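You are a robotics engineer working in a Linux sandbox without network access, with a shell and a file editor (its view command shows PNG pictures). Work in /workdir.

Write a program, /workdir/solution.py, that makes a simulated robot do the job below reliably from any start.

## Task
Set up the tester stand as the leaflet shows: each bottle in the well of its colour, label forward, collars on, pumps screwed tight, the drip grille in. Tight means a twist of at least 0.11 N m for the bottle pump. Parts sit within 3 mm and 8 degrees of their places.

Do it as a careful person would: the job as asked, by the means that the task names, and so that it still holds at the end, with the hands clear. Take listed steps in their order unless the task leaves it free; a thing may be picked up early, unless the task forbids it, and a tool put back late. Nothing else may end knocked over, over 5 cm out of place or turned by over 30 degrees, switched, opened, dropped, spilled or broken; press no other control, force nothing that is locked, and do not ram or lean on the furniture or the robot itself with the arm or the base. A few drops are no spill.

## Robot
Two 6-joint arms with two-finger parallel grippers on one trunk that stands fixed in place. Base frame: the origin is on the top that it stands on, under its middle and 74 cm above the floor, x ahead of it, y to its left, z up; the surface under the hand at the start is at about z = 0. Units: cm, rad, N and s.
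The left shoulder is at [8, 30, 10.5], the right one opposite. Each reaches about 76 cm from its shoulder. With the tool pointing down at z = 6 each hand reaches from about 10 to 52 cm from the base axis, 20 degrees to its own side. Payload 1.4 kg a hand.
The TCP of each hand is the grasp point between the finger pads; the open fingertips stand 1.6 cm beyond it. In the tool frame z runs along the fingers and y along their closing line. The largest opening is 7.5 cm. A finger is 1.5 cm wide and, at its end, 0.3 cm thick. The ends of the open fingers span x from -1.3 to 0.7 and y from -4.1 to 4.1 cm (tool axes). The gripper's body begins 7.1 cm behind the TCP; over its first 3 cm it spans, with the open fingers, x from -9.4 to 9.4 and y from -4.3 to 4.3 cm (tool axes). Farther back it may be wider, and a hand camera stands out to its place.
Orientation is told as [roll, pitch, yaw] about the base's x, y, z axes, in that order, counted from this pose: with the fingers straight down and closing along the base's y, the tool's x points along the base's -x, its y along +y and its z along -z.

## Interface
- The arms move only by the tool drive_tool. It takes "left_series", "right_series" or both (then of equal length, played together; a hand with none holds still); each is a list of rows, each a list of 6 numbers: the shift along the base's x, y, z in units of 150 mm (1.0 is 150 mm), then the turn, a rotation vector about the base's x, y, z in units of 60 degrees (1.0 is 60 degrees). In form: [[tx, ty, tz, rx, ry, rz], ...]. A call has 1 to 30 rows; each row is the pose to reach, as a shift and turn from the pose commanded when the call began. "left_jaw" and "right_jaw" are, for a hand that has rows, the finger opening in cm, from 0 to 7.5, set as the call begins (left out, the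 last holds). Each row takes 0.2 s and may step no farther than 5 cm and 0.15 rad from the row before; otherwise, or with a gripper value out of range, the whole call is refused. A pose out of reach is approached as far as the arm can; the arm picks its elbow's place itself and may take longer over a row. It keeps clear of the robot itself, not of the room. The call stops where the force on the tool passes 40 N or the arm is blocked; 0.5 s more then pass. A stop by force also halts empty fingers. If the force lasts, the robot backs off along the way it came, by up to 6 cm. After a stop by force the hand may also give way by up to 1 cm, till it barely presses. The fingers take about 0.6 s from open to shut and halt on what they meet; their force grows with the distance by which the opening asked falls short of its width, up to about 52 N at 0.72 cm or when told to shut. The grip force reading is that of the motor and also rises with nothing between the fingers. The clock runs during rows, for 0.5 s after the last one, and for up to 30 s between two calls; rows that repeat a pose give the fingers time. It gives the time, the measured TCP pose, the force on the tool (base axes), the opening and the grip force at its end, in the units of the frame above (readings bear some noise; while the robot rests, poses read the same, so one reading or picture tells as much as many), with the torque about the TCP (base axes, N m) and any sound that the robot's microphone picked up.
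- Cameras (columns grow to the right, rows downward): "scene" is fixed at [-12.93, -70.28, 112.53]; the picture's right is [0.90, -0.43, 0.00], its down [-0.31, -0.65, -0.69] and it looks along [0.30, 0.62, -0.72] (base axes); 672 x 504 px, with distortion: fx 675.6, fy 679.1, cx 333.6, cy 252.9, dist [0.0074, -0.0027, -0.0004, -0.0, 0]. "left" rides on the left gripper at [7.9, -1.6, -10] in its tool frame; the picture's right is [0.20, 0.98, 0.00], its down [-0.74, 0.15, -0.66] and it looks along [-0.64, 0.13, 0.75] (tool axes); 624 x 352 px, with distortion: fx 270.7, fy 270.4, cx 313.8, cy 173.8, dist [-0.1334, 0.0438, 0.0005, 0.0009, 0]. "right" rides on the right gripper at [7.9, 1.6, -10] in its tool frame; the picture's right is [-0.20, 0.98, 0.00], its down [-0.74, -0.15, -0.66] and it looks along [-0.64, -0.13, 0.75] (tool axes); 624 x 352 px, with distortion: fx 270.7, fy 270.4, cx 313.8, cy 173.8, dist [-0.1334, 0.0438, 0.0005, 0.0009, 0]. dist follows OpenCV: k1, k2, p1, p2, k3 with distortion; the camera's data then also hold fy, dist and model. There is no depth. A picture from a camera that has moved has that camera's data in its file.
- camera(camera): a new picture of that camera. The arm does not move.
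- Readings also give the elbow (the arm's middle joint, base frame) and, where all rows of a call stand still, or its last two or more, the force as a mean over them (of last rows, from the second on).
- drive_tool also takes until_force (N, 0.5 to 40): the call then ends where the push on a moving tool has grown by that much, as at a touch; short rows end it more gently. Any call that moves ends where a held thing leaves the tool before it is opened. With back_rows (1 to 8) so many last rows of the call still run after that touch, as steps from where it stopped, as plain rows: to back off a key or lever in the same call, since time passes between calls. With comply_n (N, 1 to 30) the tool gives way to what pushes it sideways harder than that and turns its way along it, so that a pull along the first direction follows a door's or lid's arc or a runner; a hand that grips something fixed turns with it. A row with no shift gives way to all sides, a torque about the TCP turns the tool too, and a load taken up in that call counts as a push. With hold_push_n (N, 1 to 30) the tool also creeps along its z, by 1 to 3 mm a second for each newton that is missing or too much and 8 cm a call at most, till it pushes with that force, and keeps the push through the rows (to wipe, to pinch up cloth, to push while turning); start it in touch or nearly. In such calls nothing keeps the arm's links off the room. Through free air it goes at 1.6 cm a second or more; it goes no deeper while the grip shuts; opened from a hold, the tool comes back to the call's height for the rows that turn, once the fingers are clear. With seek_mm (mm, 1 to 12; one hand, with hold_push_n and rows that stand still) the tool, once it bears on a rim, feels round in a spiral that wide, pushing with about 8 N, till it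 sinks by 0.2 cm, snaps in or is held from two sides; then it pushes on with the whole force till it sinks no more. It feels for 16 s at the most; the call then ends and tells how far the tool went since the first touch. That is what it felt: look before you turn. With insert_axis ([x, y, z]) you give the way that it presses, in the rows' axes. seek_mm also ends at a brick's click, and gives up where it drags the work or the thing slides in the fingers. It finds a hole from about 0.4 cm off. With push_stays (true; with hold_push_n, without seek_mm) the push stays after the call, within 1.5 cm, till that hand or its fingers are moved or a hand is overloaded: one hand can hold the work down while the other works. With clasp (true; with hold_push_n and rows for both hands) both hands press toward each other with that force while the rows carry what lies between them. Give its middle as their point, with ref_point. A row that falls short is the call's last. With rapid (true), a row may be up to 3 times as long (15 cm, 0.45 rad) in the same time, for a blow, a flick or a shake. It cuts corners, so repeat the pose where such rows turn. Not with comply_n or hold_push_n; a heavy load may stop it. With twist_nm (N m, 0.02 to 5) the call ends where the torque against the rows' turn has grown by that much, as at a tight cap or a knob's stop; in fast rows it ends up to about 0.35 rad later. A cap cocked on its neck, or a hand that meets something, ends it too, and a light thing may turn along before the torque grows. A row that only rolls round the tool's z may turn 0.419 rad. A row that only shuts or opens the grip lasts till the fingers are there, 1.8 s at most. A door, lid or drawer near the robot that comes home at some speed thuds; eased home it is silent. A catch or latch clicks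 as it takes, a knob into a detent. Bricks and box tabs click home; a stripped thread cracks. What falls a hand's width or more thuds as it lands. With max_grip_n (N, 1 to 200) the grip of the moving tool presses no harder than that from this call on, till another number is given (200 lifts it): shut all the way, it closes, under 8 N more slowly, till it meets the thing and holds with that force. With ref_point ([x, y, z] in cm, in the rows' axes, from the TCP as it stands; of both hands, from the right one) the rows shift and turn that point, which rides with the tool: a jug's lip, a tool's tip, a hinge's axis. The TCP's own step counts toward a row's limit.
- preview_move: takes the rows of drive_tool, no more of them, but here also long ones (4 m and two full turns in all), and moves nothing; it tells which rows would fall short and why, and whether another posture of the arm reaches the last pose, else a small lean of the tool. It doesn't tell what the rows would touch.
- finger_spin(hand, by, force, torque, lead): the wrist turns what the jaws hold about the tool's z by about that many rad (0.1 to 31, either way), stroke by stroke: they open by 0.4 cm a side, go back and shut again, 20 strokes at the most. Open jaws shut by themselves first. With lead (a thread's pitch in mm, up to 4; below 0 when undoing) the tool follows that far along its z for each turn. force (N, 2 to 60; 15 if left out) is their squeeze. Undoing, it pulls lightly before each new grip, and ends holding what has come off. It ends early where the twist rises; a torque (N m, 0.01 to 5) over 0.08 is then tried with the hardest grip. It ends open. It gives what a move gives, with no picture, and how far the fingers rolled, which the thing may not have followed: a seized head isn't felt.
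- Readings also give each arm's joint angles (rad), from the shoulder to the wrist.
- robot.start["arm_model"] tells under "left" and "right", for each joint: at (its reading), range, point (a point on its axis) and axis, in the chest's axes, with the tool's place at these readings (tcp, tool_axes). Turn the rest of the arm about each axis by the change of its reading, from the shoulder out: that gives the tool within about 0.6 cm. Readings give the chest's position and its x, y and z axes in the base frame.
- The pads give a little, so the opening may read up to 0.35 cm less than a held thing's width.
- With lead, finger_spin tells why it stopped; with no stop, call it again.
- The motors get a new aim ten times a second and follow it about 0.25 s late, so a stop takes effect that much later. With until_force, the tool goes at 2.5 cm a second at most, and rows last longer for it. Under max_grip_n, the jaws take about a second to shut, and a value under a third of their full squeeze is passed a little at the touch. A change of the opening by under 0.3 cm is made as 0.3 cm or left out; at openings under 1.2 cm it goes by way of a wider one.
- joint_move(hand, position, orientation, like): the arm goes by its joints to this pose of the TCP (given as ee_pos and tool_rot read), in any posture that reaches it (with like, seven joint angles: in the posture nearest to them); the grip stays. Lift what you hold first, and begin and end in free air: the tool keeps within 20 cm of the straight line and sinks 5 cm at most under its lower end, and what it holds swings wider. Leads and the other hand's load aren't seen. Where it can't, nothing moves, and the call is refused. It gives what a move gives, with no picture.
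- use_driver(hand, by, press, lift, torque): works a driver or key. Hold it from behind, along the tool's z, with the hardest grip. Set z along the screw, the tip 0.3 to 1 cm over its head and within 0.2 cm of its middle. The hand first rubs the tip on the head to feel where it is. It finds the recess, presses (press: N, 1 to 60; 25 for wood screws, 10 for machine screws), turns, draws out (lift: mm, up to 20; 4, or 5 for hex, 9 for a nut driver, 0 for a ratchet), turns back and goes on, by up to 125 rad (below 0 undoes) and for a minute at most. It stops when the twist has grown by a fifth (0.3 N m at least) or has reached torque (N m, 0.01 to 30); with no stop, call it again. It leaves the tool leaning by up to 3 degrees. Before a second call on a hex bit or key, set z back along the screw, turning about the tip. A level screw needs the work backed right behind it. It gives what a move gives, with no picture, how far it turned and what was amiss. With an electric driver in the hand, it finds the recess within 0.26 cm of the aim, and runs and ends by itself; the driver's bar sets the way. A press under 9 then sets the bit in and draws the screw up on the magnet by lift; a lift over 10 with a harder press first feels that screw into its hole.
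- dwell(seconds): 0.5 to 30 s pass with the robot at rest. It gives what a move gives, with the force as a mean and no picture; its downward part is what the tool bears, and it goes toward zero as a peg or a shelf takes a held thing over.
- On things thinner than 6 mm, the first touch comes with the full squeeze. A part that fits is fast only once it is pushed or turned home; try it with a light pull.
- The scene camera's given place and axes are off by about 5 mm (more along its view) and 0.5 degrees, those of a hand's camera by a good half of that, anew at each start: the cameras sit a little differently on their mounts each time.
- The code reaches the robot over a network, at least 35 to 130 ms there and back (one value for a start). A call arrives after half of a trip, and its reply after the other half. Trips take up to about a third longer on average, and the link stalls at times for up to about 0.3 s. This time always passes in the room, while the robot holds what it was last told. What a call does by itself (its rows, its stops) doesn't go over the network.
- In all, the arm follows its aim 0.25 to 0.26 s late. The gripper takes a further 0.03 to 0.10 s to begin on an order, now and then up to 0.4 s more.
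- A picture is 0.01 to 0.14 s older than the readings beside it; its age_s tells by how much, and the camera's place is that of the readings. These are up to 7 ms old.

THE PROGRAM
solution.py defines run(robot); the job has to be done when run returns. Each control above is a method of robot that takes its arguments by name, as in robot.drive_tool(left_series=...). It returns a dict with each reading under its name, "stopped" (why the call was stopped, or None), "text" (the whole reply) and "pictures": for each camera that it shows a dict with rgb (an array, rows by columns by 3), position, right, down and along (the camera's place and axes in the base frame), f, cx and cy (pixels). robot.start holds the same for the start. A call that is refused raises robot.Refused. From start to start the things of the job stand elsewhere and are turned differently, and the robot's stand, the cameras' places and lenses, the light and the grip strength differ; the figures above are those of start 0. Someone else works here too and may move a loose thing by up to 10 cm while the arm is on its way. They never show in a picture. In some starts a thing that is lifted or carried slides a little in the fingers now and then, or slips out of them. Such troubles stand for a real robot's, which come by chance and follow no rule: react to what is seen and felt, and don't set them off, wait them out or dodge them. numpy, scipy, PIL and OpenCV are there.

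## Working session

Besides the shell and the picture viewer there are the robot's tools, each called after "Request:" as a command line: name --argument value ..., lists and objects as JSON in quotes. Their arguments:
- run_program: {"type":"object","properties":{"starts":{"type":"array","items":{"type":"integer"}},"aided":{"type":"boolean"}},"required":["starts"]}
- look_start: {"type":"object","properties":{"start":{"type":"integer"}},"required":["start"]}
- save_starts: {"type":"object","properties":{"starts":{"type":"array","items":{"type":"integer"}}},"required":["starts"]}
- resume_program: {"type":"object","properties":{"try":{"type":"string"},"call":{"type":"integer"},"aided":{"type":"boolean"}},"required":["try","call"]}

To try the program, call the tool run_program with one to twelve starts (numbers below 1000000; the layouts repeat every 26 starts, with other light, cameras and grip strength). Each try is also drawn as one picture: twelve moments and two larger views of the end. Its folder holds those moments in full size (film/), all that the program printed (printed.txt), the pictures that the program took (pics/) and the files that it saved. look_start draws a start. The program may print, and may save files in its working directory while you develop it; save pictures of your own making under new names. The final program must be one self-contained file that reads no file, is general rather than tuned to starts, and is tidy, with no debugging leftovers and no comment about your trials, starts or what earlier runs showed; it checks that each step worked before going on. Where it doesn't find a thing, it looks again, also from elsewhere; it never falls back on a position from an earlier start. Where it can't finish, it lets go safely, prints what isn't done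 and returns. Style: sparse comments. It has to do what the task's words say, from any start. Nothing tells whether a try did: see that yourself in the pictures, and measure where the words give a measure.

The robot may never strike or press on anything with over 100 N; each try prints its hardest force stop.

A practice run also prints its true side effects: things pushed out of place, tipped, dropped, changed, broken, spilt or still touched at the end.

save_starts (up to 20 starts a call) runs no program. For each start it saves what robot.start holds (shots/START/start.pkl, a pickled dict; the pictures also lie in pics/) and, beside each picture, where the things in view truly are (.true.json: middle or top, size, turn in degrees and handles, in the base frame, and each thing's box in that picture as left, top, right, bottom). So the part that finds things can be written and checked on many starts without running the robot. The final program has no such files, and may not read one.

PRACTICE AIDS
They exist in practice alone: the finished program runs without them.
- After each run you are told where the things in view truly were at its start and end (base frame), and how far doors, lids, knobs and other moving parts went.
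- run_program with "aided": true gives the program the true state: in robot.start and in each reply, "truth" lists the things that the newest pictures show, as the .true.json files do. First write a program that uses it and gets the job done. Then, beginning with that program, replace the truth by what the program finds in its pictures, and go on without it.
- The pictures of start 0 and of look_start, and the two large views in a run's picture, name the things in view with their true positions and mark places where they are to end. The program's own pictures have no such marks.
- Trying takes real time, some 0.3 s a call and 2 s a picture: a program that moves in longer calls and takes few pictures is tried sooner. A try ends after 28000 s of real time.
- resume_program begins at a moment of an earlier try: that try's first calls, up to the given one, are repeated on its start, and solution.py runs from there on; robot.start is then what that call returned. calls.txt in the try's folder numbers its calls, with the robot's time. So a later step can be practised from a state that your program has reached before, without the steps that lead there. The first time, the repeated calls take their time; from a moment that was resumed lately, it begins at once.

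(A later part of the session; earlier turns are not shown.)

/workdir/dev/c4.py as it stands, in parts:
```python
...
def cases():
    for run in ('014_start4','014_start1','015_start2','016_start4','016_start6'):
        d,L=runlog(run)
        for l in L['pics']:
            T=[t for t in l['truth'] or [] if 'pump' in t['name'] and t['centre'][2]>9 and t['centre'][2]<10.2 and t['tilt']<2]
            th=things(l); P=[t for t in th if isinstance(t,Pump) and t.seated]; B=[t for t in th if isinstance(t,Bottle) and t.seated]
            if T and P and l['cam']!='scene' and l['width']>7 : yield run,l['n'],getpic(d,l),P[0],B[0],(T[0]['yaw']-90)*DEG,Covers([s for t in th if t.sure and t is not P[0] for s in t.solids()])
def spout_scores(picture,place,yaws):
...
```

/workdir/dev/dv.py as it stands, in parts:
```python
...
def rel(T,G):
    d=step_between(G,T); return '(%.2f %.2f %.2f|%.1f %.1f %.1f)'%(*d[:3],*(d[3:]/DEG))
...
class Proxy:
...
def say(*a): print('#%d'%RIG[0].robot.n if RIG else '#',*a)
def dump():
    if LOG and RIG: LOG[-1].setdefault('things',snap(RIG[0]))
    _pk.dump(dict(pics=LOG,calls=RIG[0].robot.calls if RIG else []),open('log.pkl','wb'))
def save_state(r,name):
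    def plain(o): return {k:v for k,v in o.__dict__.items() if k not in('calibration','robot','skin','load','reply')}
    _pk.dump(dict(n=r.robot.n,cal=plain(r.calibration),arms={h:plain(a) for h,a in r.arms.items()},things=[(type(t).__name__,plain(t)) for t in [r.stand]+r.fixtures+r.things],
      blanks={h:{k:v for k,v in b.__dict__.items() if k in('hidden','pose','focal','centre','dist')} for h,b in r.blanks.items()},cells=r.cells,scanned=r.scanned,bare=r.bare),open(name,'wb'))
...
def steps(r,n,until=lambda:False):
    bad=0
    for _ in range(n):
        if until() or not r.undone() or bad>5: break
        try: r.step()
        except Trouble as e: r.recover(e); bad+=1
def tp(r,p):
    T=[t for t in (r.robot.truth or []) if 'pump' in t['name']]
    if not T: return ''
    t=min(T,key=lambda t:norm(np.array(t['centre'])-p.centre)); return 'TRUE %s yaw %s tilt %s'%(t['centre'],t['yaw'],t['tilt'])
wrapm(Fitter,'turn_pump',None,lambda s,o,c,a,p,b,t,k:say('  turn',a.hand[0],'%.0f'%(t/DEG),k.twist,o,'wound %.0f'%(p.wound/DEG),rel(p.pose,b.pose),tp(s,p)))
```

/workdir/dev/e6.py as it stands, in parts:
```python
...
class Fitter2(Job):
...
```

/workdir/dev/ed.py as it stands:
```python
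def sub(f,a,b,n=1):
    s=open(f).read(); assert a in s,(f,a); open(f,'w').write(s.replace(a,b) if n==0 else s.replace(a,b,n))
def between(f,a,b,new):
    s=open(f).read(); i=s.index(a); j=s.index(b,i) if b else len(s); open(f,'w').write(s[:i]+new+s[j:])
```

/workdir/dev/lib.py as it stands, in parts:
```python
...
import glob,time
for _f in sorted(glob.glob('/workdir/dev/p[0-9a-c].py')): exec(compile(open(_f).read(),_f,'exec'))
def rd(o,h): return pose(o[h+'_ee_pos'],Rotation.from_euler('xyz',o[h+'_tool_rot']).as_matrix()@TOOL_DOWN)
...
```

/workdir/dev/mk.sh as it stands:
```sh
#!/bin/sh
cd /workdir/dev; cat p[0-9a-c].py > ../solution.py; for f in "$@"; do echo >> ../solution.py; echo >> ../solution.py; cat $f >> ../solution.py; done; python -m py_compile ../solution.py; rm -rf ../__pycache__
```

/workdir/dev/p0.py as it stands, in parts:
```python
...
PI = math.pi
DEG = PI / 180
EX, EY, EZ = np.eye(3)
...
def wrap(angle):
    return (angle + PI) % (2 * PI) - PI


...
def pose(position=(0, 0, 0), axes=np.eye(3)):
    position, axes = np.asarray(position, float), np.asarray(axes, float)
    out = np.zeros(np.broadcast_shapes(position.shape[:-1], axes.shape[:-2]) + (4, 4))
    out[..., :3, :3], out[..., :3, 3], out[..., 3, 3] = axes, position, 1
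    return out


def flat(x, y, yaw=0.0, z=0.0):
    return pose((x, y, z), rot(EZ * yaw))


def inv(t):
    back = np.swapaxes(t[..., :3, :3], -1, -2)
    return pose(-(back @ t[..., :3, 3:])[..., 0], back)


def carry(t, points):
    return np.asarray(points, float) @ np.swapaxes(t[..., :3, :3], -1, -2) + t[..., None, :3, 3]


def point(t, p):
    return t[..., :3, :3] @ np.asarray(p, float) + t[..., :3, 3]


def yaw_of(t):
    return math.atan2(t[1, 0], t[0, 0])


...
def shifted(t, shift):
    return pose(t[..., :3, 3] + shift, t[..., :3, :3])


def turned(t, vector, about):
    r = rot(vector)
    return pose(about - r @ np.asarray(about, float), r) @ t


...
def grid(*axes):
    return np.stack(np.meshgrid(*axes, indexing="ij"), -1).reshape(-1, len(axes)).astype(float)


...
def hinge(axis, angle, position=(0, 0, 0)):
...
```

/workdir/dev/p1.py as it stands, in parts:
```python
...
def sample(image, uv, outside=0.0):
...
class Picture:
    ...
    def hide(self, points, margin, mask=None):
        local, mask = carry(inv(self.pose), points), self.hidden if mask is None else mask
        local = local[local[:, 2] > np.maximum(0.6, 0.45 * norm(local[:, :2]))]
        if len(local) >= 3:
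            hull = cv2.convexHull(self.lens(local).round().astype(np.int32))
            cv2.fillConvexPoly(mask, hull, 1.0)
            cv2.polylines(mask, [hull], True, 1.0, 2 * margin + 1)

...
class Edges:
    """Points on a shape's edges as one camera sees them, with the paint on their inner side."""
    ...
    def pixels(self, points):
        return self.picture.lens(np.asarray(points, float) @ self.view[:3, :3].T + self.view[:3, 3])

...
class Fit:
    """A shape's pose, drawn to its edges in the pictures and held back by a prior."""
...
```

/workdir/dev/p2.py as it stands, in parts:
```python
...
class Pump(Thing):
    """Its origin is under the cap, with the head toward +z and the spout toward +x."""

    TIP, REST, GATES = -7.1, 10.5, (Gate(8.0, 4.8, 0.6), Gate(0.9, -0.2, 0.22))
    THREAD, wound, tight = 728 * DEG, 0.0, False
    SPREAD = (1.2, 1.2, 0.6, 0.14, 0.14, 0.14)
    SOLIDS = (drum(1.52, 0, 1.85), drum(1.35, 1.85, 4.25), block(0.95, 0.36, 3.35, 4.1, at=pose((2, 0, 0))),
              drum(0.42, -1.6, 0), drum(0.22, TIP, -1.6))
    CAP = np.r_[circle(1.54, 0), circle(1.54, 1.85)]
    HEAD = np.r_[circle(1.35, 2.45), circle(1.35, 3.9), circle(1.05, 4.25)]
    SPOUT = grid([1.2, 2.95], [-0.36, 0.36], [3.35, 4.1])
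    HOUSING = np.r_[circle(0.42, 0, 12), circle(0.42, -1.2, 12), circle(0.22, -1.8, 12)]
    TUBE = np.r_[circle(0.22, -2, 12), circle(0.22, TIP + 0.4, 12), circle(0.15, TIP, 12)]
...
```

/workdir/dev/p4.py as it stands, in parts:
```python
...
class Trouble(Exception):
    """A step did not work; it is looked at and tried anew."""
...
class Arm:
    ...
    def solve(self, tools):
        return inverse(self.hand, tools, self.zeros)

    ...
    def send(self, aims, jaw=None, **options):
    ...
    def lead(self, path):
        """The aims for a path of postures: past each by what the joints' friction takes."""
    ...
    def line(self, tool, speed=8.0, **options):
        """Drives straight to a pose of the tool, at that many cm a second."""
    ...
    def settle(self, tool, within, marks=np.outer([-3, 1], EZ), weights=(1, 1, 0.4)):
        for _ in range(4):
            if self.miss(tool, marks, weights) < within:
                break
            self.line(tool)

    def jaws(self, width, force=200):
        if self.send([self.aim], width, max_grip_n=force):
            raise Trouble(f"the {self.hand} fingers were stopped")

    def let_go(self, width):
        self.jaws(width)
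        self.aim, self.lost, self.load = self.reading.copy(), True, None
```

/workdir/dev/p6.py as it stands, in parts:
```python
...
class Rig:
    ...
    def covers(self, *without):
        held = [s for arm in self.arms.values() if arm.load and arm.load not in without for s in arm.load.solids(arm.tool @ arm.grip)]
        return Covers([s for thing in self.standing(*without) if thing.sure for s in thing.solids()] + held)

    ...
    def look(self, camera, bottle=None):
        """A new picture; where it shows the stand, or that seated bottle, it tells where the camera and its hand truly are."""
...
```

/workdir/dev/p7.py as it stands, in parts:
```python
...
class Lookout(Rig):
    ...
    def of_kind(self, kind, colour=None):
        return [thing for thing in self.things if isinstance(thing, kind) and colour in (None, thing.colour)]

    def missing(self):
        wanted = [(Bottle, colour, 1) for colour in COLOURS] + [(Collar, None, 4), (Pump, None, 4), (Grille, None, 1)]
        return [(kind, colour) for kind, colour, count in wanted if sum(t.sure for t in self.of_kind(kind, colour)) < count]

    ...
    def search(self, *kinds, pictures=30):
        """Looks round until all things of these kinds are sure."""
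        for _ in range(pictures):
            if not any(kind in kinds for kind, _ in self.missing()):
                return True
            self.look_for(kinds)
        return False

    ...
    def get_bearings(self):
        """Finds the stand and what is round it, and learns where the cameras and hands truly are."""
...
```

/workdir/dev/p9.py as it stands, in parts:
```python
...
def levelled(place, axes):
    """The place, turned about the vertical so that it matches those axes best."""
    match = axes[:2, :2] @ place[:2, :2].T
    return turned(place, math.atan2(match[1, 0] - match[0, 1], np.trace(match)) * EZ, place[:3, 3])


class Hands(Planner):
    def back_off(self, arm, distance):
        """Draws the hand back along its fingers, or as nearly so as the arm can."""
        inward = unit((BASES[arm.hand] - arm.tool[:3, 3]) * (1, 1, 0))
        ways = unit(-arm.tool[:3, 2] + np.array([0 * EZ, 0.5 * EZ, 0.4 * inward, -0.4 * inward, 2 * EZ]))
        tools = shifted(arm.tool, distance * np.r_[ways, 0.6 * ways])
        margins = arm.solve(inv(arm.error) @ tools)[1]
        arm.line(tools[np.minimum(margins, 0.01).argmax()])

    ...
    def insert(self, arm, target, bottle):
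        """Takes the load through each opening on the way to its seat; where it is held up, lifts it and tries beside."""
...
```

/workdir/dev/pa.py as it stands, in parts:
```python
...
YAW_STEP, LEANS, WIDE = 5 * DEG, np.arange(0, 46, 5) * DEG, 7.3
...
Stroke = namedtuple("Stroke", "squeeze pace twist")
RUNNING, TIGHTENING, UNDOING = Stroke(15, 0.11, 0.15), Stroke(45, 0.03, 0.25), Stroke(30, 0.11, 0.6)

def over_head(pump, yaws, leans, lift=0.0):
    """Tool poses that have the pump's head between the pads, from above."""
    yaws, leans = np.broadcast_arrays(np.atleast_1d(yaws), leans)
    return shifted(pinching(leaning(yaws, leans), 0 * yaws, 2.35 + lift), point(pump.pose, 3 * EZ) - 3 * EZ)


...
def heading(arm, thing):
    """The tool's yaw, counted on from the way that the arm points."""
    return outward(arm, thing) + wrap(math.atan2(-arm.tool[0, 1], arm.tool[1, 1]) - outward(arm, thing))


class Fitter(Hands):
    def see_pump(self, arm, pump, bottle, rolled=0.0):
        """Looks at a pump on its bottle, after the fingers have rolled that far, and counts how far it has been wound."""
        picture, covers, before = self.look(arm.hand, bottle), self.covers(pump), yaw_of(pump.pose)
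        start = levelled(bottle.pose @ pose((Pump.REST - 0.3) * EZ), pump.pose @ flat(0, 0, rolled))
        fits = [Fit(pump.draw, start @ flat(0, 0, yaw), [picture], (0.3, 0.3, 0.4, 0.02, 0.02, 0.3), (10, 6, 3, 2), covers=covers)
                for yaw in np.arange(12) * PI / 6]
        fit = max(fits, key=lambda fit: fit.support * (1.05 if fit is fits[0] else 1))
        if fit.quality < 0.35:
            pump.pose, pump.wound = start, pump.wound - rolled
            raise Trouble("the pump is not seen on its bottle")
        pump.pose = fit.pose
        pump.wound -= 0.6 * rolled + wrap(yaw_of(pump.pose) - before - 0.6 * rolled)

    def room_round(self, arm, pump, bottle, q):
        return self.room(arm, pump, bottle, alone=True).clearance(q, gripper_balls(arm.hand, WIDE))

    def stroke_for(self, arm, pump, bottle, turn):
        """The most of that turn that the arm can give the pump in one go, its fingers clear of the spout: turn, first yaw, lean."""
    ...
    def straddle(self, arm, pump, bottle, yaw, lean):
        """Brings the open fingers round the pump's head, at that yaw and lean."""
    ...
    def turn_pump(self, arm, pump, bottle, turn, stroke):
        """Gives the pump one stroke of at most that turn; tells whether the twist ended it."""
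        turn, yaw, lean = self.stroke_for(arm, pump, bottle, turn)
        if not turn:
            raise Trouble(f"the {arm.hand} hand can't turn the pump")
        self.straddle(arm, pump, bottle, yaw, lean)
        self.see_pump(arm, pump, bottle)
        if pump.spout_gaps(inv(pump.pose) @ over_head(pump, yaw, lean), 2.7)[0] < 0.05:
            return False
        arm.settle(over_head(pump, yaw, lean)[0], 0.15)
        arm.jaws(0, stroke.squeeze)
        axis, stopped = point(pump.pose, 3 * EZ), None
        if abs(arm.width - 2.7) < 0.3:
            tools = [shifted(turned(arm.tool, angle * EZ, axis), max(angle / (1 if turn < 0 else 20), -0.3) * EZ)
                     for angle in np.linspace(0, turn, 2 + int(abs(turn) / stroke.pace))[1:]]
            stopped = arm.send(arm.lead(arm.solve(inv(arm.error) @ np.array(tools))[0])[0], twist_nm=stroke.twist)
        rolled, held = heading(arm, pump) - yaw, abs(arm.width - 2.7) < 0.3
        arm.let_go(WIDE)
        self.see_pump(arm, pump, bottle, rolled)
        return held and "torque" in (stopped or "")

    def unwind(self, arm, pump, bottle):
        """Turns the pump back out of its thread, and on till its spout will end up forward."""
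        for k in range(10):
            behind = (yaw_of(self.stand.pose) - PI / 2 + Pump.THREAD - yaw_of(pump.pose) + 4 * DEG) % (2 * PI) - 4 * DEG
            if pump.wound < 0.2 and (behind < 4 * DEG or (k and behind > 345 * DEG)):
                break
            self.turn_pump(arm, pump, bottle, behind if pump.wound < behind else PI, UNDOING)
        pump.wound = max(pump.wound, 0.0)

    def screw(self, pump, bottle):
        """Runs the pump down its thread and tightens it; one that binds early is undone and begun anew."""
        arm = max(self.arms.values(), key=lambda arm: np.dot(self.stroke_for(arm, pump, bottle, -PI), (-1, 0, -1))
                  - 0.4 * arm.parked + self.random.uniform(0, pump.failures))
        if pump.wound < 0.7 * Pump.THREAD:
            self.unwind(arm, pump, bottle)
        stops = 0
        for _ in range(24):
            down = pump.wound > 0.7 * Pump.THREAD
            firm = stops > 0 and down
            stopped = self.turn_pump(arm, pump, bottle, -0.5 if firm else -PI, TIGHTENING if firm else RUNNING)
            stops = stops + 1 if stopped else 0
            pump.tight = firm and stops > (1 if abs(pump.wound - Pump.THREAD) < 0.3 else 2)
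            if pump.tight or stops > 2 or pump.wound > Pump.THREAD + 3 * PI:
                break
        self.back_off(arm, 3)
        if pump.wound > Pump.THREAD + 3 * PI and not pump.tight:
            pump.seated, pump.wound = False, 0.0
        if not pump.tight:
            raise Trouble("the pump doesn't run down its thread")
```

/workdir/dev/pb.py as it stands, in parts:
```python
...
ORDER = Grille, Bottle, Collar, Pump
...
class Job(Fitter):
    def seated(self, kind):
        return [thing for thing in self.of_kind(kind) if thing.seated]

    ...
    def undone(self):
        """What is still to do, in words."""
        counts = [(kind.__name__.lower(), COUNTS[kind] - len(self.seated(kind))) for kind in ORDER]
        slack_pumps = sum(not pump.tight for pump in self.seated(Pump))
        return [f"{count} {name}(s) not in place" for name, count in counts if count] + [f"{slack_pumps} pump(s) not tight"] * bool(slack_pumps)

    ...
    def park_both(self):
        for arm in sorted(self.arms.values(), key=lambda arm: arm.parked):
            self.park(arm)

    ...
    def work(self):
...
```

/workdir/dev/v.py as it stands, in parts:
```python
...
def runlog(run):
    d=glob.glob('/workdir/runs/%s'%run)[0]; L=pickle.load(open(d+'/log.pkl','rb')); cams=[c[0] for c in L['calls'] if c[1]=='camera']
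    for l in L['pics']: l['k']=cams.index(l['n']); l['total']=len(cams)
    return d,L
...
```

```bash
cd /workdir/dev; cat > /tmp/e.py <<'E'
import sys; sys.path.insert(0,'/workdir/dev')
from ed import *
between('pa.py','    def see_pump','    def room_round','''    def see_pump(self, arm, pump, bottle, rolled=0.0):
        """Looks at a pump on its bottle, after the fingers have rolled that far, and counts how far it has been wound."""
        picture, before = self.look(arm.hand, bottle), yaw_of(pump.pose)
        pump.pose = levelled(bottle.pose @ pose((Pump.REST - 0.3) * EZ), pump.pose @ flat(0, 0, rolled))

        def fit():
            return Fit(pump.draw, pump.pose, [picture], (0.3, 0.3, 0.4, 0.02, 0.02, 0.02), (10, 6, 3, 2), covers=self.covers(pump))

        rough = fit()
        if rough.quality > 0.3:
            pump.pose = rough.pose @ flat(0, 0, spout_turn(picture, rough.pose, self.of_kind(Pump), pump))
        pump.wound -= 0.6 * rolled + wrap(yaw_of(pump.pose) - before - 0.6 * rolled)
        if rough.quality <= 0.3:
            raise Trouble("the pump is not seen on its bottle")
        pump.pose = levelled(fit().pose, pump.pose)

''')
sub('pa.py','class Fitter(Hands):','''def spout_turn(picture, place, pumps, pump):
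    """By how much the spout points otherwise than thought, going by where it stands out black from the head."""
    edges, turns = Edges(picture, inv(picture.pose) @ place), np.arange(-90, 90) * 2 * DEG
    uv = edges.pixels(carry(hinge(2, turns), grid(np.linspace(1.5, 2.8, 6), [-0.3, 0, 0.3], [3.45, 4.0]))).reshape(-1, 2)
    mask = picture.hidden.copy()
    picture.hide(carry(place, np.r_[Pump.HEAD, Pump.CAP]), 2, mask)
    for other in pumps:
        if other is not pump:
            picture.hide(carry(other.pose, np.r_[Pump.SPOUT, Pump.HEAD, Pump.CAP]), 3, mask)
    scores = ((sample(picture.mask("black"), uv) - 0.5) * (sample(mask, uv, 1.0) < 0.01)).reshape(len(turns), -1).mean(1)
    near = np.abs(turns) < 0.35
    if scores[near].max() < -0.05 or (scores[near].max() < 0.5 * scores.max() and scores[len(turns) // 2] < -0.1):
        near = np.abs(wrap(turns - turns[scores.argmax()])) < 0.35
    weights = np.maximum(scores - 0.6 * scores[near].max(), 0) * near
    return float(np.angle(weights @ np.exp(1j * turns))) if scores[near].max() > 0.2 or not near[len(turns) // 2] else 0.0


class Fitter(Hands):''')
E
python /tmp/e.py; cat > c5.py <<'E'
from c4 import *
E=[]
for run,n,p,P,B,y,cov in cases():
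    start=levelled(B.pose@pose((Pump.REST-.3)*EZ),flat(0,0,y)); d,L=runlog(run+'') if 0 else (0,0); r=[]
    eye=point(inv(start),p.pose[:3,3])
    for e in (0,.15,-.15,1.5):
        f=Fit(P.draw,start@flat(0,0,e),[p],(.3,.3,.4,.02,.02,.02),(10,6,3,2),covers=cov)
        r.append(wrap(yaw_of(f.pose)+spout_turn(p,f.pose,P.all,P)-y)/DEG)
    E.append([math.atan2(eye[1],eye[0])/DEG,f.quality*100,*r])
E=np.array(E); E=E[np.argsort(E[:,0])]
print(' | '.join('%d q%d: %d %d %d %d'%tuple(e.round()) for e in E[::2]))
E
sed -i 's/^            if T and P and l/            if P: P[0].all=[t for t in th if isinstance(t,Pump)]\n            if T and P and l/' c4.py; python c5.py
```

```text
-177 q41: -2 -2 -3 -106 | -169 q53: 0 0 0 0 | -167 q42: -1 -2 -3 -1 | -164 q47: -1 -1 -2 -1 | -164 q46: -1 -1 -3 -1 | -163 q44: 0 -1 -3 0 | -162 q51: 1 2 1 2 | -159 q42: -1 -2 -2 -1 | -145 q38: 0 0 -1 0 | -144 q34: 1 1 -5 0 | -143 q38: 0 3 -4 0 | -143 q37: 0 0 -3 0 | -142 q36: -2 1 -5 -2 | -141 q40: -1 2 -3 0 | -141 q53: -1 3 -2 0 | -140 q46: -1 2 -2 0 | -132 q52: 0 8 -8 -86 | -10 q56: 0 8 -9 86 | -5 q46: 0 9 -9 77 | 7 q38: 0 9 -9 106 | 8 q40: 0 9 -9 105 | 8 q41: 0 9 -8 104 | 11 q51: 0 9 -8 39 | 12 q59: 0 9 -10 -10 | 13 q56: 0 9 -9 -8 | 13 q53: 0 9 -9 -10 | 14 q60: 0 9 -8 -8 | 14 q60: 0 9 -7 86 | 15 q60: 0 9 -8 86 | 16 q55: 0 9 -7 86 | 24 q37: 0 9 -9 -1 | 28 q41: 0 9 -8 -2 | 30 q56: 1 9 -8 -5 | 33 q55: 0 9 -8 -1 | 46 q61: 1 3 2 2 | 48 q57: -1 0 -3 87 | 48 q62: 1 2 2 86 | 57 q60: 1 2 -1 86 | 59 q63: 2 3 0 86 | 59 q66: 2 3 -1 86 | 61 q68: 2 3 0 86 | 76 q70: 4 6 -1 86 | 86 q69: 3 6 -5 86 | 95 q57: 3 6 -3 86 | 100 q71: 2 5 -3 86 | 120 q59: -1 2 -4 86 | 125 q63: 1 4 -2 2 | 126 q59: -1 2 -3 0 | 159 q47: 1 3 1 2 | 160 q33: 0 0 -2 0 | 166 q41: -2 -1 -3 -2
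```

```bash
cd /workdir/dev; cat > e8.py <<'E'
def tb(r):
    return [(t['name'][-6:],t['centre'],t['yaw'],t['tilt']) for t in r.robot.truth if ('pump' in t['name'] and t['centre'][2]>7) or ('tester bottle' in t['name'] and t['centre'][2]>6.2)]
def run(robot):
    r=Fitter2(Proxy(robot))
    try:
        r.get_bearings(); r.search(*ORDER); say('survey',r.robot.t)
        steps(r,12,lambda:r.seated(Pump))
        p=r.seated(Pump)[0]; B=r.seated(Bottle)[0]; say('t',r.robot.t,tb(r))
        arm=max(r.arms.values(), key=lambda arm: np.dot(r.stroke_for(arm,p,B,-PI),(-1,0,-1))-0.4*arm.parked)
        for lift,turn in ((.5,.7),(.9,.7),(.9,-1.0),(1.4,.7)):
            turn,yaw,lean=r.stroke_for(arm,p,B,turn)
            r.straddle(arm,p,B,yaw,lean); r.see_pump(arm,p,B); arm.settle(over_head(p,yaw,lean)[0],.15); arm.jaws(0,30); T=arm.tool; ax=point(p.pose,3*EZ)
            arm.line(shifted(T,lift*EZ),3,free=False); r.look(arm.hand); say('lift',lift,'%.2f'%(arm.tool-T)[2,3],arm.width,arm.reply[arm.hand+'_contact_force'],tb(r))
            tools=[shifted(turned(T,a*EZ,ax),lift*EZ) for a in np.linspace(0,turn,9)[1:]]
            st=arm.send(arm.lead(arm.solve(inv(arm.error)@np.array(tools))[0])[0],twist_nm=.15); r.look(arm.hand); say(' turn %.0f'%(turn/DEG),'%.0f'%((heading(arm,p)-yaw)/DEG),bool(st),arm.width,tb(r))
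            rolled=heading(arm,p)-yaw
            arm.line(shifted(arm.tool,(T-arm.tool)[2,3]*EZ),3,free=False); arm.let_go(WIDE); r.see_pump(arm,p,B,rolled); say(' down',tb(r),'seen %.0f'%(yaw_of(p.pose)/DEG+90))
        r.back_off(arm,3)
    except Exception: print(_tb.format_exc()[-600:])
    dump()
E
sed -n '/^class Fitter2/,$p' e6.py >> e8.py; cat >> e8.py <<'E'
Fitter2.undone=lambda s:[1]
E
./mk.sh dv.py e8.py
```

```text
(no output)
```

Request:
run_program --starts '[4]' --aided true

```text
start 4: the program ran to its end; ended at 264 s after 164 calls; force stops 0; side effects: none; picture: runs/017_start4/film.png
truly, at the start (base frame, cm): blue tester bottle middle [41.4, 3.0, 5.7], turned -67.0 degrees; tester collar middle [43.7, -6.6, 0.5], turned -39.0 degrees; orange tester bottle middle [32.9, 16.9, 5.7], turned -69.0 degrees; tester collar middle [24.5, -9.8, 0.5], turned 146.0 degrees; green tester bottle middle [42.1, 14.8, 5.7], turned 31.0 degrees; tester collar middle [16.1, -17.1, 0.5], turned 4.0 degrees; pink tester bottle middle [46.1, -14.1, 5.7], turned 100.0 degrees; tester collar middle [42.9, -66.2, 0.5], turned 141.0 degrees; drip grille middle [15.1, 5.0, 0.7], turned -105.0 degrees; bottle pump middle [18.9, -56.5, 1.5], turned -106.0 degrees; bottle pump middle [20.4, -63.9, 1.5], turned 147.0 degrees; bottle pump middle [18.5, -38.4, 1.5], turned -46.0 degrees; bottle pump middle [20.5, -48.8, 1.5], turned -103.0 degrees; leaflet middle [64.2, -35.6, 13.3], turned -90.0 degrees; sealed cotton pads carton middle [68.0, 27.0, 4.5], turned -89.0 degrees; sealed tint gloves carton middle [68.0, 55.0, 4.5], turned -82.0 degrees
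truly, at the end (base frame, cm): blue tester bottle middle [36.5, -14.7, 6.5], turned -88.0 degrees; tester collar middle [43.7, -6.6, 0.5], turned -39.0 degrees; orange tester bottle middle [32.9, 16.9, 5.7], turned -69.0 degrees; tester collar middle [36.4, -14.8, 10.3], turned -138.0 degrees; green tester bottle middle [42.1, 14.8, 5.7], turned 31.0 degrees; tester collar middle [16.1, -17.1, 0.5], turned 4.0 degrees; pink tester bottle middle [46.1, -14.1, 5.7], turned 100.0 degrees; tester collar middle [42.9, -66.2, 0.5], turned 141.0 degrees; drip grille middle [15.1, 5.0, 0.7], turned -105.0 degrees; bottle pump middle [36.8, -14.1, 9.9], turned 150.0 degrees; bottle pump middle [20.4, -63.9, 1.5], turned 147.0 degrees; bottle pump middle [18.5, -38.4, 1.5], turned -46.0 degrees; bottle pump middle [20.5, -48.8, 1.5], turned -103.0 degrees; small mirror middle [45.5, 67.8, 4.7], turned -110.0 degrees; leaflet middle [64.2, -35.6, 13.3], turned -90.0 degrees; grooved post middle [47.0, 78.0, 5.2], turned -98.0 degrees
t 132
#69   held w 3.35 q 0.73 (-0.03 0.02 0.11|-0.1 0.5 -0.3)
#69 PUT collar right cost 0.5 lean 20 open 5.8 FINAL t 144
#80   hover (0.05 0.07 0.03|-0.2 -0.4 -0.0) S err (0.15 -0.08 -0.05|0.2 0.3 -0.0)
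#81   sink 1.6 True (-0.02 -0.08 1.55|-0.1 0.1 0.1) [-1.2, 0.7, 1.5]
#82   sink 0.2 True (0.07 -0.01 0.30|0.1 -0.2 -0.3) [1.5, 0.5, 0.3]
#85   CONFIRM collar True q 0.83 [-0.09 -0.06  0.08] dz 0.10
#85 PICK pump right cost 3.8 lean 73 open 5.4 FINAL [ 16. -56.   2.] t 160
#94   load True q 0.77 (-0.04 0.25 -0.26|0.0 -1.6 -3.1)
#94   held w 2.99 q 0.77 (-0.33 -0.00 0.26|-2.4 0.4 -2.3)
#94 PUT pump right cost 0.3 lean 72 open 5.4 FINAL t 177
#99   hover (-0.15 0.03 0.24|-0.1 0.2 0.0)  err (0.00 -0.00 -0.00|0.0 -0.0 0.0)
#102   sink 4.8 True (-0.09 -0.06 4.82|-0.1 -0.2 -0.0) [0.4, -0.3, 0.9]
#109   hover (-0.10 0.04 0.15|-0.2 0.6 -0.0)  err (-0.04 0.03 -0.02|0.0 -0.0 0.0)
#111   sink -0.2 True (-0.05 0.04 0.06|0.1 -0.2 -0.3) [-1.3, -0.6, 2.2]
#114   CONFIRM pump True q 0.82 [-0.21 -0.    0.09] dz 0.13
#114 t 201.6 [('bottle', [36.6, -14.7, 6.5], -90.0, 0), ('e pump', [36.8, -14.0, 9.9], 163.0, 0)]
#122 lift 0.5 0.28 2.66 [-2.3, -1.7, -2.7] [('bottle', [36.6, -14.7, 6.7], -90.0, 0), ('e pump', [36.8, -14.0, 10.2], 163.0, 0)]
#124  turn 40 7 True 2.66 [('bottle', [36.5, -14.7, 6.6], -88.0, 0), ('e pump', [36.6, -14.0, 10.1], 168.0, 0)]
#127  down [('bottle', [36.5, -14.7, 6.5], -89.0, 0), ('e pump', [36.6, -13.9, 9.9], 167.0, 0)] seen 167
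#134 lift 0.9 0.52 2.66 [-1.6, -0.7, -3.1] [('bottle', [36.4, -14.7, 7.0], -89.0, 0), ('e pump', [36.6, -14.0, 10.4], 167.0, 0)]
#136  turn 40 4 True 2.66 [('bottle', [36.5, -14.8, 6.9], -89.0, 0), ('e pump', [36.7, -14.1, 10.4], 167.0, 0)]
#139  down [('bottle', [36.4, -14.8, 6.5], -90.0, 0), ('e pump', [36.6, -14.1, 9.9], 167.0, 0)] seen 170
#146 lift 0.9 0.59 2.7 [-2.4, -1.0, -3.4] [('bottle', [36.4, -14.7, 7.1], -90.0, 1), ('e pump', [36.5, -14.0, 10.5], 166.0, 1)]
#148  turn -57 -56 False 2.7 [('bottle', [36.5, -14.6, 7.0], -92.0, 1), ('e pump', [37.2, -14.3, 10.4], 110.0, 1)]
#151  down [('bottle', [36.5, -14.7, 6.5], -91.0, 0), ('e pump', [37.2, -14.5, 9.9], 110.0, 0)] seen 110
#158 lift 1.4 0.95 2.66 [-2.8, -1.4, -3.9] [('bottle', [36.5, -14.8, 7.6], -91.0, 1), ('e pump', [37.2, -14.6, 11.0], 110.0, 1)]
#160  turn 40 39 False 2.66 [('bottle', [36.6, -14.8, 7.6], -88.0, 1), ('e pump', [37.0, -14.2, 11.0], 150.0, 1)]
#163  down [('bottle', [36.5, -14.7, 6.5], -88.0, 0), ('e pump', [36.8, -14.1, 9.9], 150.0, 0)] seen 150
```

```bash
cd /workdir/dev; cat > /tmp/e.py <<'E'
import sys; sys.path.insert(0,'/workdir/dev')
from ed import *
between('pa.py','    def unwind','','''    def screw(self, pump, bottle):
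        """Runs the pump down its thread and tightens it; one that binds early is turned back, to be begun anew."""
        arm = max(self.arms.values(), key=lambda arm: np.dot(self.stroke_for(arm, pump, bottle, -PI), (-1, 0, -1))
                  - 0.4 * arm.parked + self.random.uniform(0, pump.failures))
        stops = 0
        for _ in range(24):
            left = Pump.THREAD - pump.wound
            firm = abs(left) < 0.6 or (stops > 0 and left < 0.3 * Pump.THREAD)
            turn = 0.9 if firm else left - 0.3 if left > 0 else PI
            stopped = self.turn_pump(arm, pump, bottle, -turn, TIGHTENING if firm else RUNNING)
            stops = stops + 1 if stopped else 0
            pump.tight = firm and stops > (1 if abs(Pump.THREAD - pump.wound) < 0.3 else 3)
            if pump.tight or stops > 3 or pump.wound > Pump.THREAD + 3 * PI:
                break
        for _ in range(5 if stops > 3 and not pump.tight else 0):
            if pump.wound > 0.3:
                self.turn_pump(arm, pump, bottle, pump.wound, UNDOING)
        self.back_off(arm, 3)
        if pump.wound > Pump.THREAD + 3 * PI and not pump.tight:
            pump.seated, pump.wound = False, 0.0
        if not pump.tight:
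            raise Trouble("the pump doesn't run down its thread")
''')
sub('pa.py','Stroke(15, 0.11, 0.15), Stroke(45, 0.03, 0.25), Stroke(30, 0.11, 0.6)','Stroke(25, 0.11, 0.15), Stroke(45, 0.035, 0.25), Stroke(45, 0.07, 0.3)')
sub('pa.py','arm.settle(over_head(pump, yaw, lean)[0], 0.15)','arm.settle(over_head(pump, yaw, lean)[0], 0.2)')
sub('p2.py','728 * DEG','730 * DEG')
sub('dv.py',"'wound %.0f'%(p.wound/DEG),rel(p.pose,b.pose),tp(s,p)","'wound %.0f'%(p.wound/DEG),'seen %.0f'%(wrap(yaw_of(p.pose)+PI/2)/DEG),tp(s,p)")
E
python /tmp/e.py; cat > e7.py <<'E'
import sys as _sys, io as _io
def run(robot):
    r=Job(Proxy(robot)); out=_sys.stdout; _sys.stdout=buf=_io.StringIO(); t0=_time.time(); c0=_time.process_time()
    try:
        r.get_bearings(); r.search(*ORDER); say('survey',r.robot.t,[(k.__name__,c) for k,c in r.missing()]); save_state(r,'s0.pkl')
        r.work(); r.park_both(); say('END',r.robot.t,r.undone())
    except Exception: print(_tb.format_exc()[-900:])
    _sys.stdout=out; open('out.txt','w').write(buf.getvalue())
    print(buf.getvalue().strip().split('\n')[-1][:200],'troubles',buf.getvalue().count('TROUBLE'),'wall %d cpu %d'%(_time.time()-t0,_time.process_time()-c0))
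    dump()
E
./mk.sh dv.py e7.py
```

```text
(no output)
```

Request:
run_program --starts '[1,2,4,6,8,9]' --aided true

```text
start 1: the program ran to its end; ended at 1062 s after 622 calls; force stops 0; side effects: none; picture: runs/018_start1/film.png
truly, at the start (base frame, cm): blue tester bottle middle [28.5, 55.7, 5.7], turned -55.0 degrees; tester collar middle [17.5, 29.9, 0.5], turned 56.0 degrees; orange tester bottle middle [15.4, 58.4, 5.7], turned 70.0 degrees; tester collar middle [38.6, 2.5, 0.5], turned -13.0 degrees; green tester bottle middle [43.6, 53.3, 5.7], turned -60.0 degrees; tester collar middle [44.3, 0.3, 0.5], turned 14.0 degrees; pink tester bottle middle [39.3, 61.8, 5.7], turned 78.0 degrees; tester collar middle [17.7, 20.2, 0.5], turned -47.0 degrees; drip grille middle [33.7, 45.9, 0.7], turned -5.0 degrees; bottle pump middle [47.1, 17.9, 1.5], turned -29.0 degrees; bottle pump middle [44.8, 2.0, 1.5], turned 76.0 degrees; bottle pump middle [16.8, 15.4, 1.5], turned 92.0 degrees; bottle pump middle [18.1, -4.2, 1.5], turned 177.0 degrees; leaflet middle [65.4, 13.1, 13.3], turned -90.0 degrees
truly, at the end (base frame, cm): blue tester bottle middle [36.5, 35.3, 6.5], turned -92.0 degrees; tester collar middle [36.5, 10.8, 10.3], turned 100.0 degrees; orange tester bottle middle [36.5, 27.1, 6.5], turned -92.0 degrees; tester collar middle [36.5, 18.9, 10.3], turned -3.0 degrees; green tester bottle middle [36.5, 18.9, 6.5], turned -92.0 degrees; tester collar middle [36.6, 35.3, 10.3], turned 136.0 degrees; pink tester bottle middle [36.5, 10.7, 6.5], turned -92.0 degrees; tester collar middle [36.5, 27.2, 10.3], turned 40.0 degrees; drip grille middle [30.2, 23.0, 3.3], turned -90.0 degrees; bottle pump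 middle [37.2, 35.6, 9.3], turned 111.0 degrees; bottle pump middle [37.1, 27.6, 9.3], turned 130.0 degrees; bottle pump middle [36.9, 11.3, 9.3], turned 146.0 degrees; bottle pump middle [36.4, 19.6, 9.3], turned -174.0 degrees; detangler middle [17.5, -70.5, 4.0], turned -80.0 degrees; gift tray middle [31.5, -75.0, 1.8], turned -90.0 degrees; bath foam middle [9.5, -75.5, 4.0], turned -85.0 degrees
#622 END 1062.0 [] troubles 2 wall 993 cpu 127

start 2: the program ran to its end; ended at 1272 s after 577 calls; force stops 0; side effects: none; picture: runs/018_start2/film.png
truly, at the start (base frame, cm): blue tester bottle middle [54.1, 6.3, 5.7], turned -66.0 degrees; tester collar middle [46.3, -28.8, 0.5], turned -115.0 degrees; orange tester bottle middle [25.7, -2.9, 5.7], turned -154.0 degrees; tester collar middle [39.9, -4.0, 0.5], turned 51.0 degrees; green tester bottle middle [19.7, 19.9, 5.7], turned -43.0 degrees; tester collar middle [46.1, -37.3, 0.5], turned 111.0 degrees; pink tester bottle middle [46.5, 12.7, 5.7], turned 84.0 degrees; tester collar middle [18.5, -26.6, 0.5], turned 46.0 degrees; drip grille middle [20.9, 8.0, 0.7], turned -5.0 degrees; bottle pump middle [14.9, -45.2, 1.5], turned -5.0 degrees; bottle pump middle [45.0, -56.4, 1.5], turned 108.0 degrees; bottle pump middle [36.4, -68.5, 1.5], turned 87.0 degrees; bottle pump middle [28.2, -45.1, 1.5], turned -112.0 degrees; leaflet middle [66.0, -32.1, 13.3], turned -90.0 degrees; sealed cotton pads carton middle [68.0, 27.0, 4.5], turned -89.0 degrees; sealed tint gloves carton middle [68.0, 55.0, 4.5], turned -82.0 degrees
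truly, at the end (base frame, cm): blue tester bottle middle [54.1, 6.3, 5.7], turned -66.0 degrees; tester collar middle [46.3, -28.8, 0.5], turned -115.0 degrees; orange tester bottle middle [25.7, -2.9, 5.7], turned -154.0 degrees; tester collar middle [39.9, -4.0, 0.5], turned 51.0 degrees; green tester bottle middle [19.7, 19.9, 5.7], turned -43.0 degrees; tester collar middle [46.1, -37.3, 0.5], turned 111.0 degrees; pink tester bottle middle [46.5, 12.7, 5.7], turned 84.0 degrees; tester collar middle [18.5, -26.6, 0.5], turned 46.0 degrees; drip grille middle [30.2, -27.8, 3.6], turned 90.0 degrees; bottle pump middle [14.9, -45.2, 1.5], turned -5.0 degrees; bottle pump middle [45.0, -56.4, 1.5], turned 108.0 degrees; bottle pump middle [36.4, -68.5, 1.5], turned 87.0 degrees; bottle pump middle [10.2, -61.0, 1.6], turned 123.0 degrees; small mirror middle [45.5, 67.8, 4.7], turned -110.0 degrees; grooved post middle [47.0, 78.0, 5.2], turned -98.0 degrees
#577 END 1271.8 ['1 grille(s) not in place', '4 bottle(s) not in place', '4 collar(s) not in place', '4 pump(s) not in place'] troubles 22 wall 958 cpu 206

start 4: the program ran to its end; ended at 1031 s after 648 calls; force stops 0; side effects: none; picture: runs/018_start4/film.png
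truly, at the start (base frame, cm): blue tester bottle middle [41.4, 3.0, 5.7], turned -67.0 degrees; tester collar middle [43.7, -6.6, 0.5], turned -39.0 degrees; orange tester bottle middle [32.9, 16.9, 5.7], turned -69.0 degrees; tester collar middle [24.5, -9.8, 0.5], turned 146.0 degrees; green tester bottle middle [42.1, 14.8, 5.7], turned 31.0 degrees; tester collar middle [16.1, -17.1, 0.5], turned 4.0 degrees; pink tester bottle middle [46.1, -14.1, 5.7], turned 100.0 degrees; tester collar middle [42.9, -66.2, 0.5], turned 141.0 degrees; drip grille middle [15.1, 5.0, 0.7], turned -105.0 degrees; bottle pump middle [18.9, -56.5, 1.5], turned -106.0 degrees; bottle pump middle [20.4, -63.9, 1.5], turned 147.0 degrees; bottle pump middle [18.5, -38.4, 1.5], turned -46.0 degrees; bottle pump middle [20.5, -48.8, 1.5], turned -103.0 degrees; leaflet middle [64.2, -35.6, 13.3], turned -90.0 degrees; sealed cotton pads carton middle [68.0, 27.0, 4.5], turned -89.0 degrees; sealed tint gloves carton middle [68.0, 55.0, 4.5], turned -82.0 degrees
truly, at the end (base frame, cm): blue tester bottle middle [36.5, -14.7, 6.5], turned -92.0 degrees; tester collar middle [36.6, -22.8, 10.3], turned -56.0 degrees; orange tester bottle middle [36.5, -22.9, 6.5], turned -92.0 degrees; tester collar middle [36.5, -14.7, 10.3], turned -142.0 degrees; green tester bottle middle [36.5, -31.1, 6.5], turned -92.0 degrees; tester collar middle [36.6, -31.1, 10.3], turned -16.0 degrees; pink tester bottle middle [36.5, -39.3, 6.5], turned -92.0 degrees; tester collar middle [36.4, -39.3, 10.3], turned 168.0 degrees; drip grille middle [30.1, -27.1, 3.3], turned -90.0 degrees; bottle pump middle [36.1, -14.1, 9.3], turned -147.0 degrees; bottle pump middle [37.2, -30.8, 9.3], turned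 112.0 degrees; bottle pump middle [36.7, -38.6, 9.3], turned 166.0 degrees; bottle pump middle [36.3, -22.2, 9.3], turned -161.0 degrees; leaflet middle [64.2, -35.6, 13.3], turned -90.0 degrees
#648 END 1030.7 [] troubles 4 wall 940 cpu 100

start 6: the program ran to its end; ended at 1337 s after 869 calls; force stops 0; side effects: none; picture: runs/018_start6/film.png
truly, at the start (base frame, cm): blue tester bottle middle [64.7, 15.7, 5.7], turned -126.0 degrees; tester collar middle [24.4, 40.0, 0.5], turned 91.0 degrees; orange tester bottle middle [62.8, 43.2, 5.7], turned 72.0 degrees; tester collar middle [15.3, 24.4, 0.5], turned -2.0 degrees; green tester bottle middle [66.9, 36.3, 5.7], turned 6.0 degrees; tester collar middle [38.2, -1.2, 0.5], turned 159.0 degrees; pink tester bottle middle [30.9, 33.6, 5.7], turned -124.0 degrees; drip grille middle [53.3, 50.3, 0.7], turned -155.0 degrees; bottle pump middle [41.6, 3.8, 1.5], turned 105.0 degrees; bottle pump middle [53.9, 7.5, 1.6], turned -29.0 degrees; bottle pump middle [28.6, 14.6, 1.5], turned -81.0 degrees; bottle pump middle [13.4, 12.1, 1.5], turned 103.0 degrees; leaflet middle [56.3, -12.8, 13.3], turned -126.0 degrees
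truly, at the end (base frame, cm): blue tester bottle middle [50.8, 20.4, 6.5], turned -137.0 degrees; tester collar middle [33.3, 3.0, 10.3], turned -47.0 degrees; orange tester bottle middle [45.0, 14.5, 6.5], turned -137.0 degrees; tester collar middle [50.7, 20.4, 10.3], turned -141.0 degrees; green tester bottle middle [39.2, 8.8, 6.5], turned -137.0 degrees; tester collar middle [44.9, 14.5, 10.3], turned -146.0 degrees; pink tester bottle middle [33.3, 3.0, 6.5], turned -136.0 degrees; tester collar middle [39.1, 8.9, 10.3], turned -31.0 degrees; drip grille middle [37.6, 16.1, 3.3], turned -135.0 degrees; bottle pump middle [33.8, 3.5, 9.3], turned 139.0 degrees; bottle pump middle [39.7, 9.2, 9.3], turned 126.0 degrees; bottle pump middle [45.2, 15.2, 9.3], turned 164.0 degrees; bottle pump middle [51.5, 20.6, 9.3], turned 109.0 degrees; gift tray middle [-30.8, -54.1, 1.8], turned -135.0 degrees
#869 END 1336.9 [] troubles 12 wall 1212 cpu 147

start 8: the program ran to its end; ended at 1236 s after 747 calls; force stops 0; side effects: none; picture: runs/018_start8/film.png
truly, at the start (base frame, cm): blue tester bottle middle [57.7, 30.9, 5.7], turned -41.0 degrees; tester collar middle [25.1, 0.7, 0.5], turned 82.0 degrees; orange tester bottle middle [20.0, 26.4, 5.7], turned -81.0 degrees; tester collar middle [22.0, -28.8, 0.5], turned -166.0 degrees; green tester bottle middle [46.9, 6.0, 5.7], turned -121.0 degrees; tester collar middle [12.2, 6.2, 0.5], turned -158.0 degrees; pink tester bottle middle [18.2, 19.1, 5.7], turned -147.0 degrees; tester collar middle [12.1, -4.5, 0.5], turned 46.0 degrees; drip grille middle [35.3, 32.2, 0.7], turned -76.0 degrees; bottle pump middle [15.3, -14.6, 1.5], turned 111.0 degrees; bottle pump middle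 [27.4, -23.4, 1.5], turned -14.0 degrees; bottle pump middle [43.3, -39.3, 1.5], turned -122.0 degrees; bottle pump middle [31.6, -27.9, 1.5], turned 100.0 degrees; sealed cotton pads carton middle [68.0, 47.0, 4.5], turned -89.0 degrees; leaflet middle [63.0, -3.1, 13.3], turned -84.0 degrees
truly, at the end (base frame, cm): blue tester bottle middle [36.5, 5.3, 6.5], turned -92.0 degrees; tester collar middle [36.5, -2.9, 10.3], turned 79.0 degrees; orange tester bottle middle [36.5, -2.9, 6.5], turned -92.0 degrees; tester collar middle [36.4, -11.0, 10.3], turned -61.0 degrees; green tester bottle middle [36.4, -11.1, 6.5], turned -90.0 degrees; tester collar middle [36.5, 5.3, 10.3], turned -116.0 degrees; pink tester bottle middle [36.5, -19.3, 6.5], turned -91.0 degrees; tester collar middle [36.4, -19.3, 10.3], turned -58.0 degrees; drip grille middle [30.2, -6.9, 3.3], turned -90.0 degrees; bottle pump middle [36.6, 6.0, 9.3], turned 172.0 degrees; bottle pump middle [37.1, -2.5, 9.3], turned 120.0 degrees; bottle pump middle [43.3, -39.3, 1.5], turned -122.0 degrees; bottle pump middle [31.6, -27.9, 1.5], turned 100.0 degrees; leaflet middle [63.0, -3.1, 13.3], turned -84.0 degrees
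ValueError: math domain error troubles 22 wall 1138 cpu 190

start 9: the program ran to its end; ended at 1981 s after 1032 calls; force stops 0; side effects: none; picture: runs/018_start9/film.png
truly, at the start (base frame, cm): blue tester bottle middle [33.7, 31.7, 5.7], turned -121.0 degrees; tester collar middle [48.5, -11.7, 0.5], turned -79.0 degrees; orange tester bottle middle [46.2, 11.2, 5.7], turned -59.0 degrees; tester collar middle [45.2, -1.2, 0.5], turned -32.0 degrees; green tester bottle middle [32.2, 11.3, 5.7], turned 102.0 degrees; tester collar middle [38.4, -35.5, 0.5], turned 78.0 degrees; pink tester bottle middle [42.1, -9.4, 5.7], turned -98.0 degrees; tester collar middle [18.3, -35.8, 0.5], turned -6.0 degrees; drip grille middle [18.3, 10.6, 0.7], turned 68.0 degrees; bottle pump middle [21.3, -24.1, 1.5], turned 149.0 degrees; bottle pump middle [23.2, -35.4, 1.5], turned -142.0 degrees; bottle pump middle [47.2, -47.3, 1.5], turned -63.0 degrees; bottle pump middle [32.0, -39.2, 1.9], turned -63.0 degrees; leaflet middle [63.7, -26.1, 13.3], turned -90.0 degrees; sealed cotton pads carton middle [68.0, 37.0, 4.5], turned -89.0 degrees
truly, at the end (base frame, cm): blue tester bottle middle [36.5, -4.7, 6.5], turned -92.0 degrees; tester collar middle [36.5, -4.7, 10.3], turned -83.0 degrees; orange tester bottle middle [36.5, -12.9, 6.5], turned -92.0 degrees; tester collar middle [36.5, -21.1, 10.3], turned -64.0 degrees; green tester bottle middle [36.5, -21.1, 6.5], turned -92.0 degrees; tester collar middle [36.5, -12.9, 10.3], turned -175.0 degrees; pink tester bottle middle [36.5, -29.3, 6.5], turned -90.0 degrees; tester collar middle [36.5, -29.4, 10.3], turned -67.0 degrees; drip grille middle [30.1, -16.9, 3.3], turned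 90.0 degrees; bottle pump middle [36.6, -4.0, 9.3], turned 168.0 degrees; bottle pump middle [36.9, -12.3, 9.3], turned 143.0 degrees; bottle pump middle [37.0, -20.6, 9.3], turned 138.0 degrees; bottle pump middle [32.1, -39.0, 2.2], turned -89.0 degrees; small mirror middle [45.5, 77.8, 4.7], turned -110.0 degrees
#1032 END 1980.8 ['1 pump(s) not in place'] troubles 32 wall 1681 cpu 296
```

```bash
cd /workdir/dev; head -c 3500 ../runs/018_start2/out.txt | cut -c1-150; echo; for s in 1 4 6; do echo == $s; grep TROUBLE ../runs/018_start$s/out.txt; done
```

```text
#52 survey 123.3 []
#52 PICK grille right cost 5.7 lean -0 open 6.0 FINAL [21.  8.  0.] t 123
#55   doubt green bottle [19. 20.  0.]
#64   held w 3.53 q 0.63 (0.38 0.02 -0.04|-0.2 0.1 0.4)
#64 PUT grille right cost 0.9 lean -0 open 5.9 FINAL t 143
#88   hover (0.10 -0.02 0.10|-0.2 -0.0 0.1) S err (-0.01 0.04 -0.03|-0.0 0.0 -0.1)
#89   sink -0.3 True (0.02 0.02 0.33|-0.3 0.1 -0.1) [-1.7, -0.7, 7.0]
#92   CONFIRM grille False q 0.98 [-0.06 -0.78  0.34] dz 0.71
the grille is not in its seat
#92 TROUBLE the grille is not in its seat
#96 PICK grille right cost 9.3 lean -0 open 6.0 FINAL [ 30. -27.   3.] t 184
#98   doubt grille [ 30. -27.   3.]
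the grille is not seen where it was
#98 TROUBLE the grille is not seen where it was
#112   doubt orange bottle [31. -4.  1.]
no grille can be taken
#131 TROUBLE no grille can be taken
#150   doubt orange bottle [31. -4.  1.]
no grille can be taken
#166 TROUBLE no grille can be taken
#184   doubt orange bottle [26. -2. -0.]
no grille can be taken
#198 TROUBLE no grille can be taken
no grille can be taken
#216 TROUBLE no grille can be taken
#216   doubt grille [ 31. -26.   2.]
no grille can be taken
#234 TROUBLE no grille can be taken
#242   doubt orange bottle [25. -3. -0.]
no grille can be taken
#255 TROUBLE no grille can be taken
#255 PICK pump right cost 22.2 lean -64 open 4.1 spot [-37.  -9.] [ 27. -44.   1.] t 550
#263   held w 2.94 q 0.72 (0.07 -0.03 -0.04|-1.7 0.9 0.6)
#263 PUT pump right cost 3.9 lean -65 open 5.3 spot [ 34. -22.] t 564
#268   sink -0.8 True (-0.03 0.33 0.01|0.2 0.2 -0.0) [0.3, 3.9, 14.7]
#271   doubt pump [ 15. -47.   2.]
no grille can be taken
#273 TROUBLE no grille can be taken
#273   doubt grille [ 31. -26.   2.]
no grille can be taken
#291 TROUBLE no grille can be taken
#291   doubt grille [ 31. -26.   1.]
no grille can be taken
#309 TROUBLE no grille can be taken
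no grille can be taken
#344 TROUBLE no grille can be taken
#344   doubt grille [ 30. -28.   2.]
no grille can be taken
#363 TROUBLE no grille can be taken
#371   doubt grille [ 31. -26.   2.]
no grille can be taken
#392 TROUBLE no grille can be taken
no grille can be taken
#412 TROUBLE no grille can be taken
#412   doubt grille [ 31. -26.   2.]
no grille can be taken
#430 TROUBLE no grille can be taken
no grille can be taken
#447 TROUBLE no grille can be taken
#447   doubt grille [ 31. -26.   2.]
no grille can be taken
#465 TROUBLE no grille can be taken
#473   doubt orange bottle [25. -3. -0.]
no grille can be taken
#493 TROUBLE no grille can be taken
#493   doubt grille [ 31. -26.   1.]
no grille can be taken
#511 TROUBLE no grille can be taken
#528   doubt orange bottle [25. -3. -0.]
no grille can be taken
#542 TROUBLE no grille can be taken
#564   doubt orange bottle [25. -3. -0.]
no grille can be taken
#576 TROUBLE no grille can be taken
#577 END 1271.8 ['1 grille(s) not in place', '4 bottle(s) not in place', '4 collar(s) not in place', '4 pump(s) not in place']

== 1
#98 TROUBLE the orange bottle is not seen where it was
#237 TROUBLE the collar can't be taken as planned
== 4
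#81 TROUBLE the blue bottle is not seen where it was
#267 TROUBLE the collar can't be taken as planned
#556 TROUBLE no pump can be taken
#567 TROUBLE the pump has slid in the fingers
== 6
#139 TROUBLE the green bottle has slid in the fingers
#194 TROUBLE the green bottle doesn't go in
#346 TROUBLE the left arm finds no free way
#347 TROUBLE the left arm finds no free way
#388 TROUBLE the fingers closed to 0.0 cm on the collar
#771 TROUBLE the right arm finds no free way
#772 TROUBLE the right arm finds no free way
#773 TROUBLE the right arm finds no free way
#773 TROUBLE the right arm finds no free way
#773 TROUBLE the right arm finds no free way
#773 TROUBLE the right arm finds no free way
#792 TROUBLE the pump is not seen on its bottle
```

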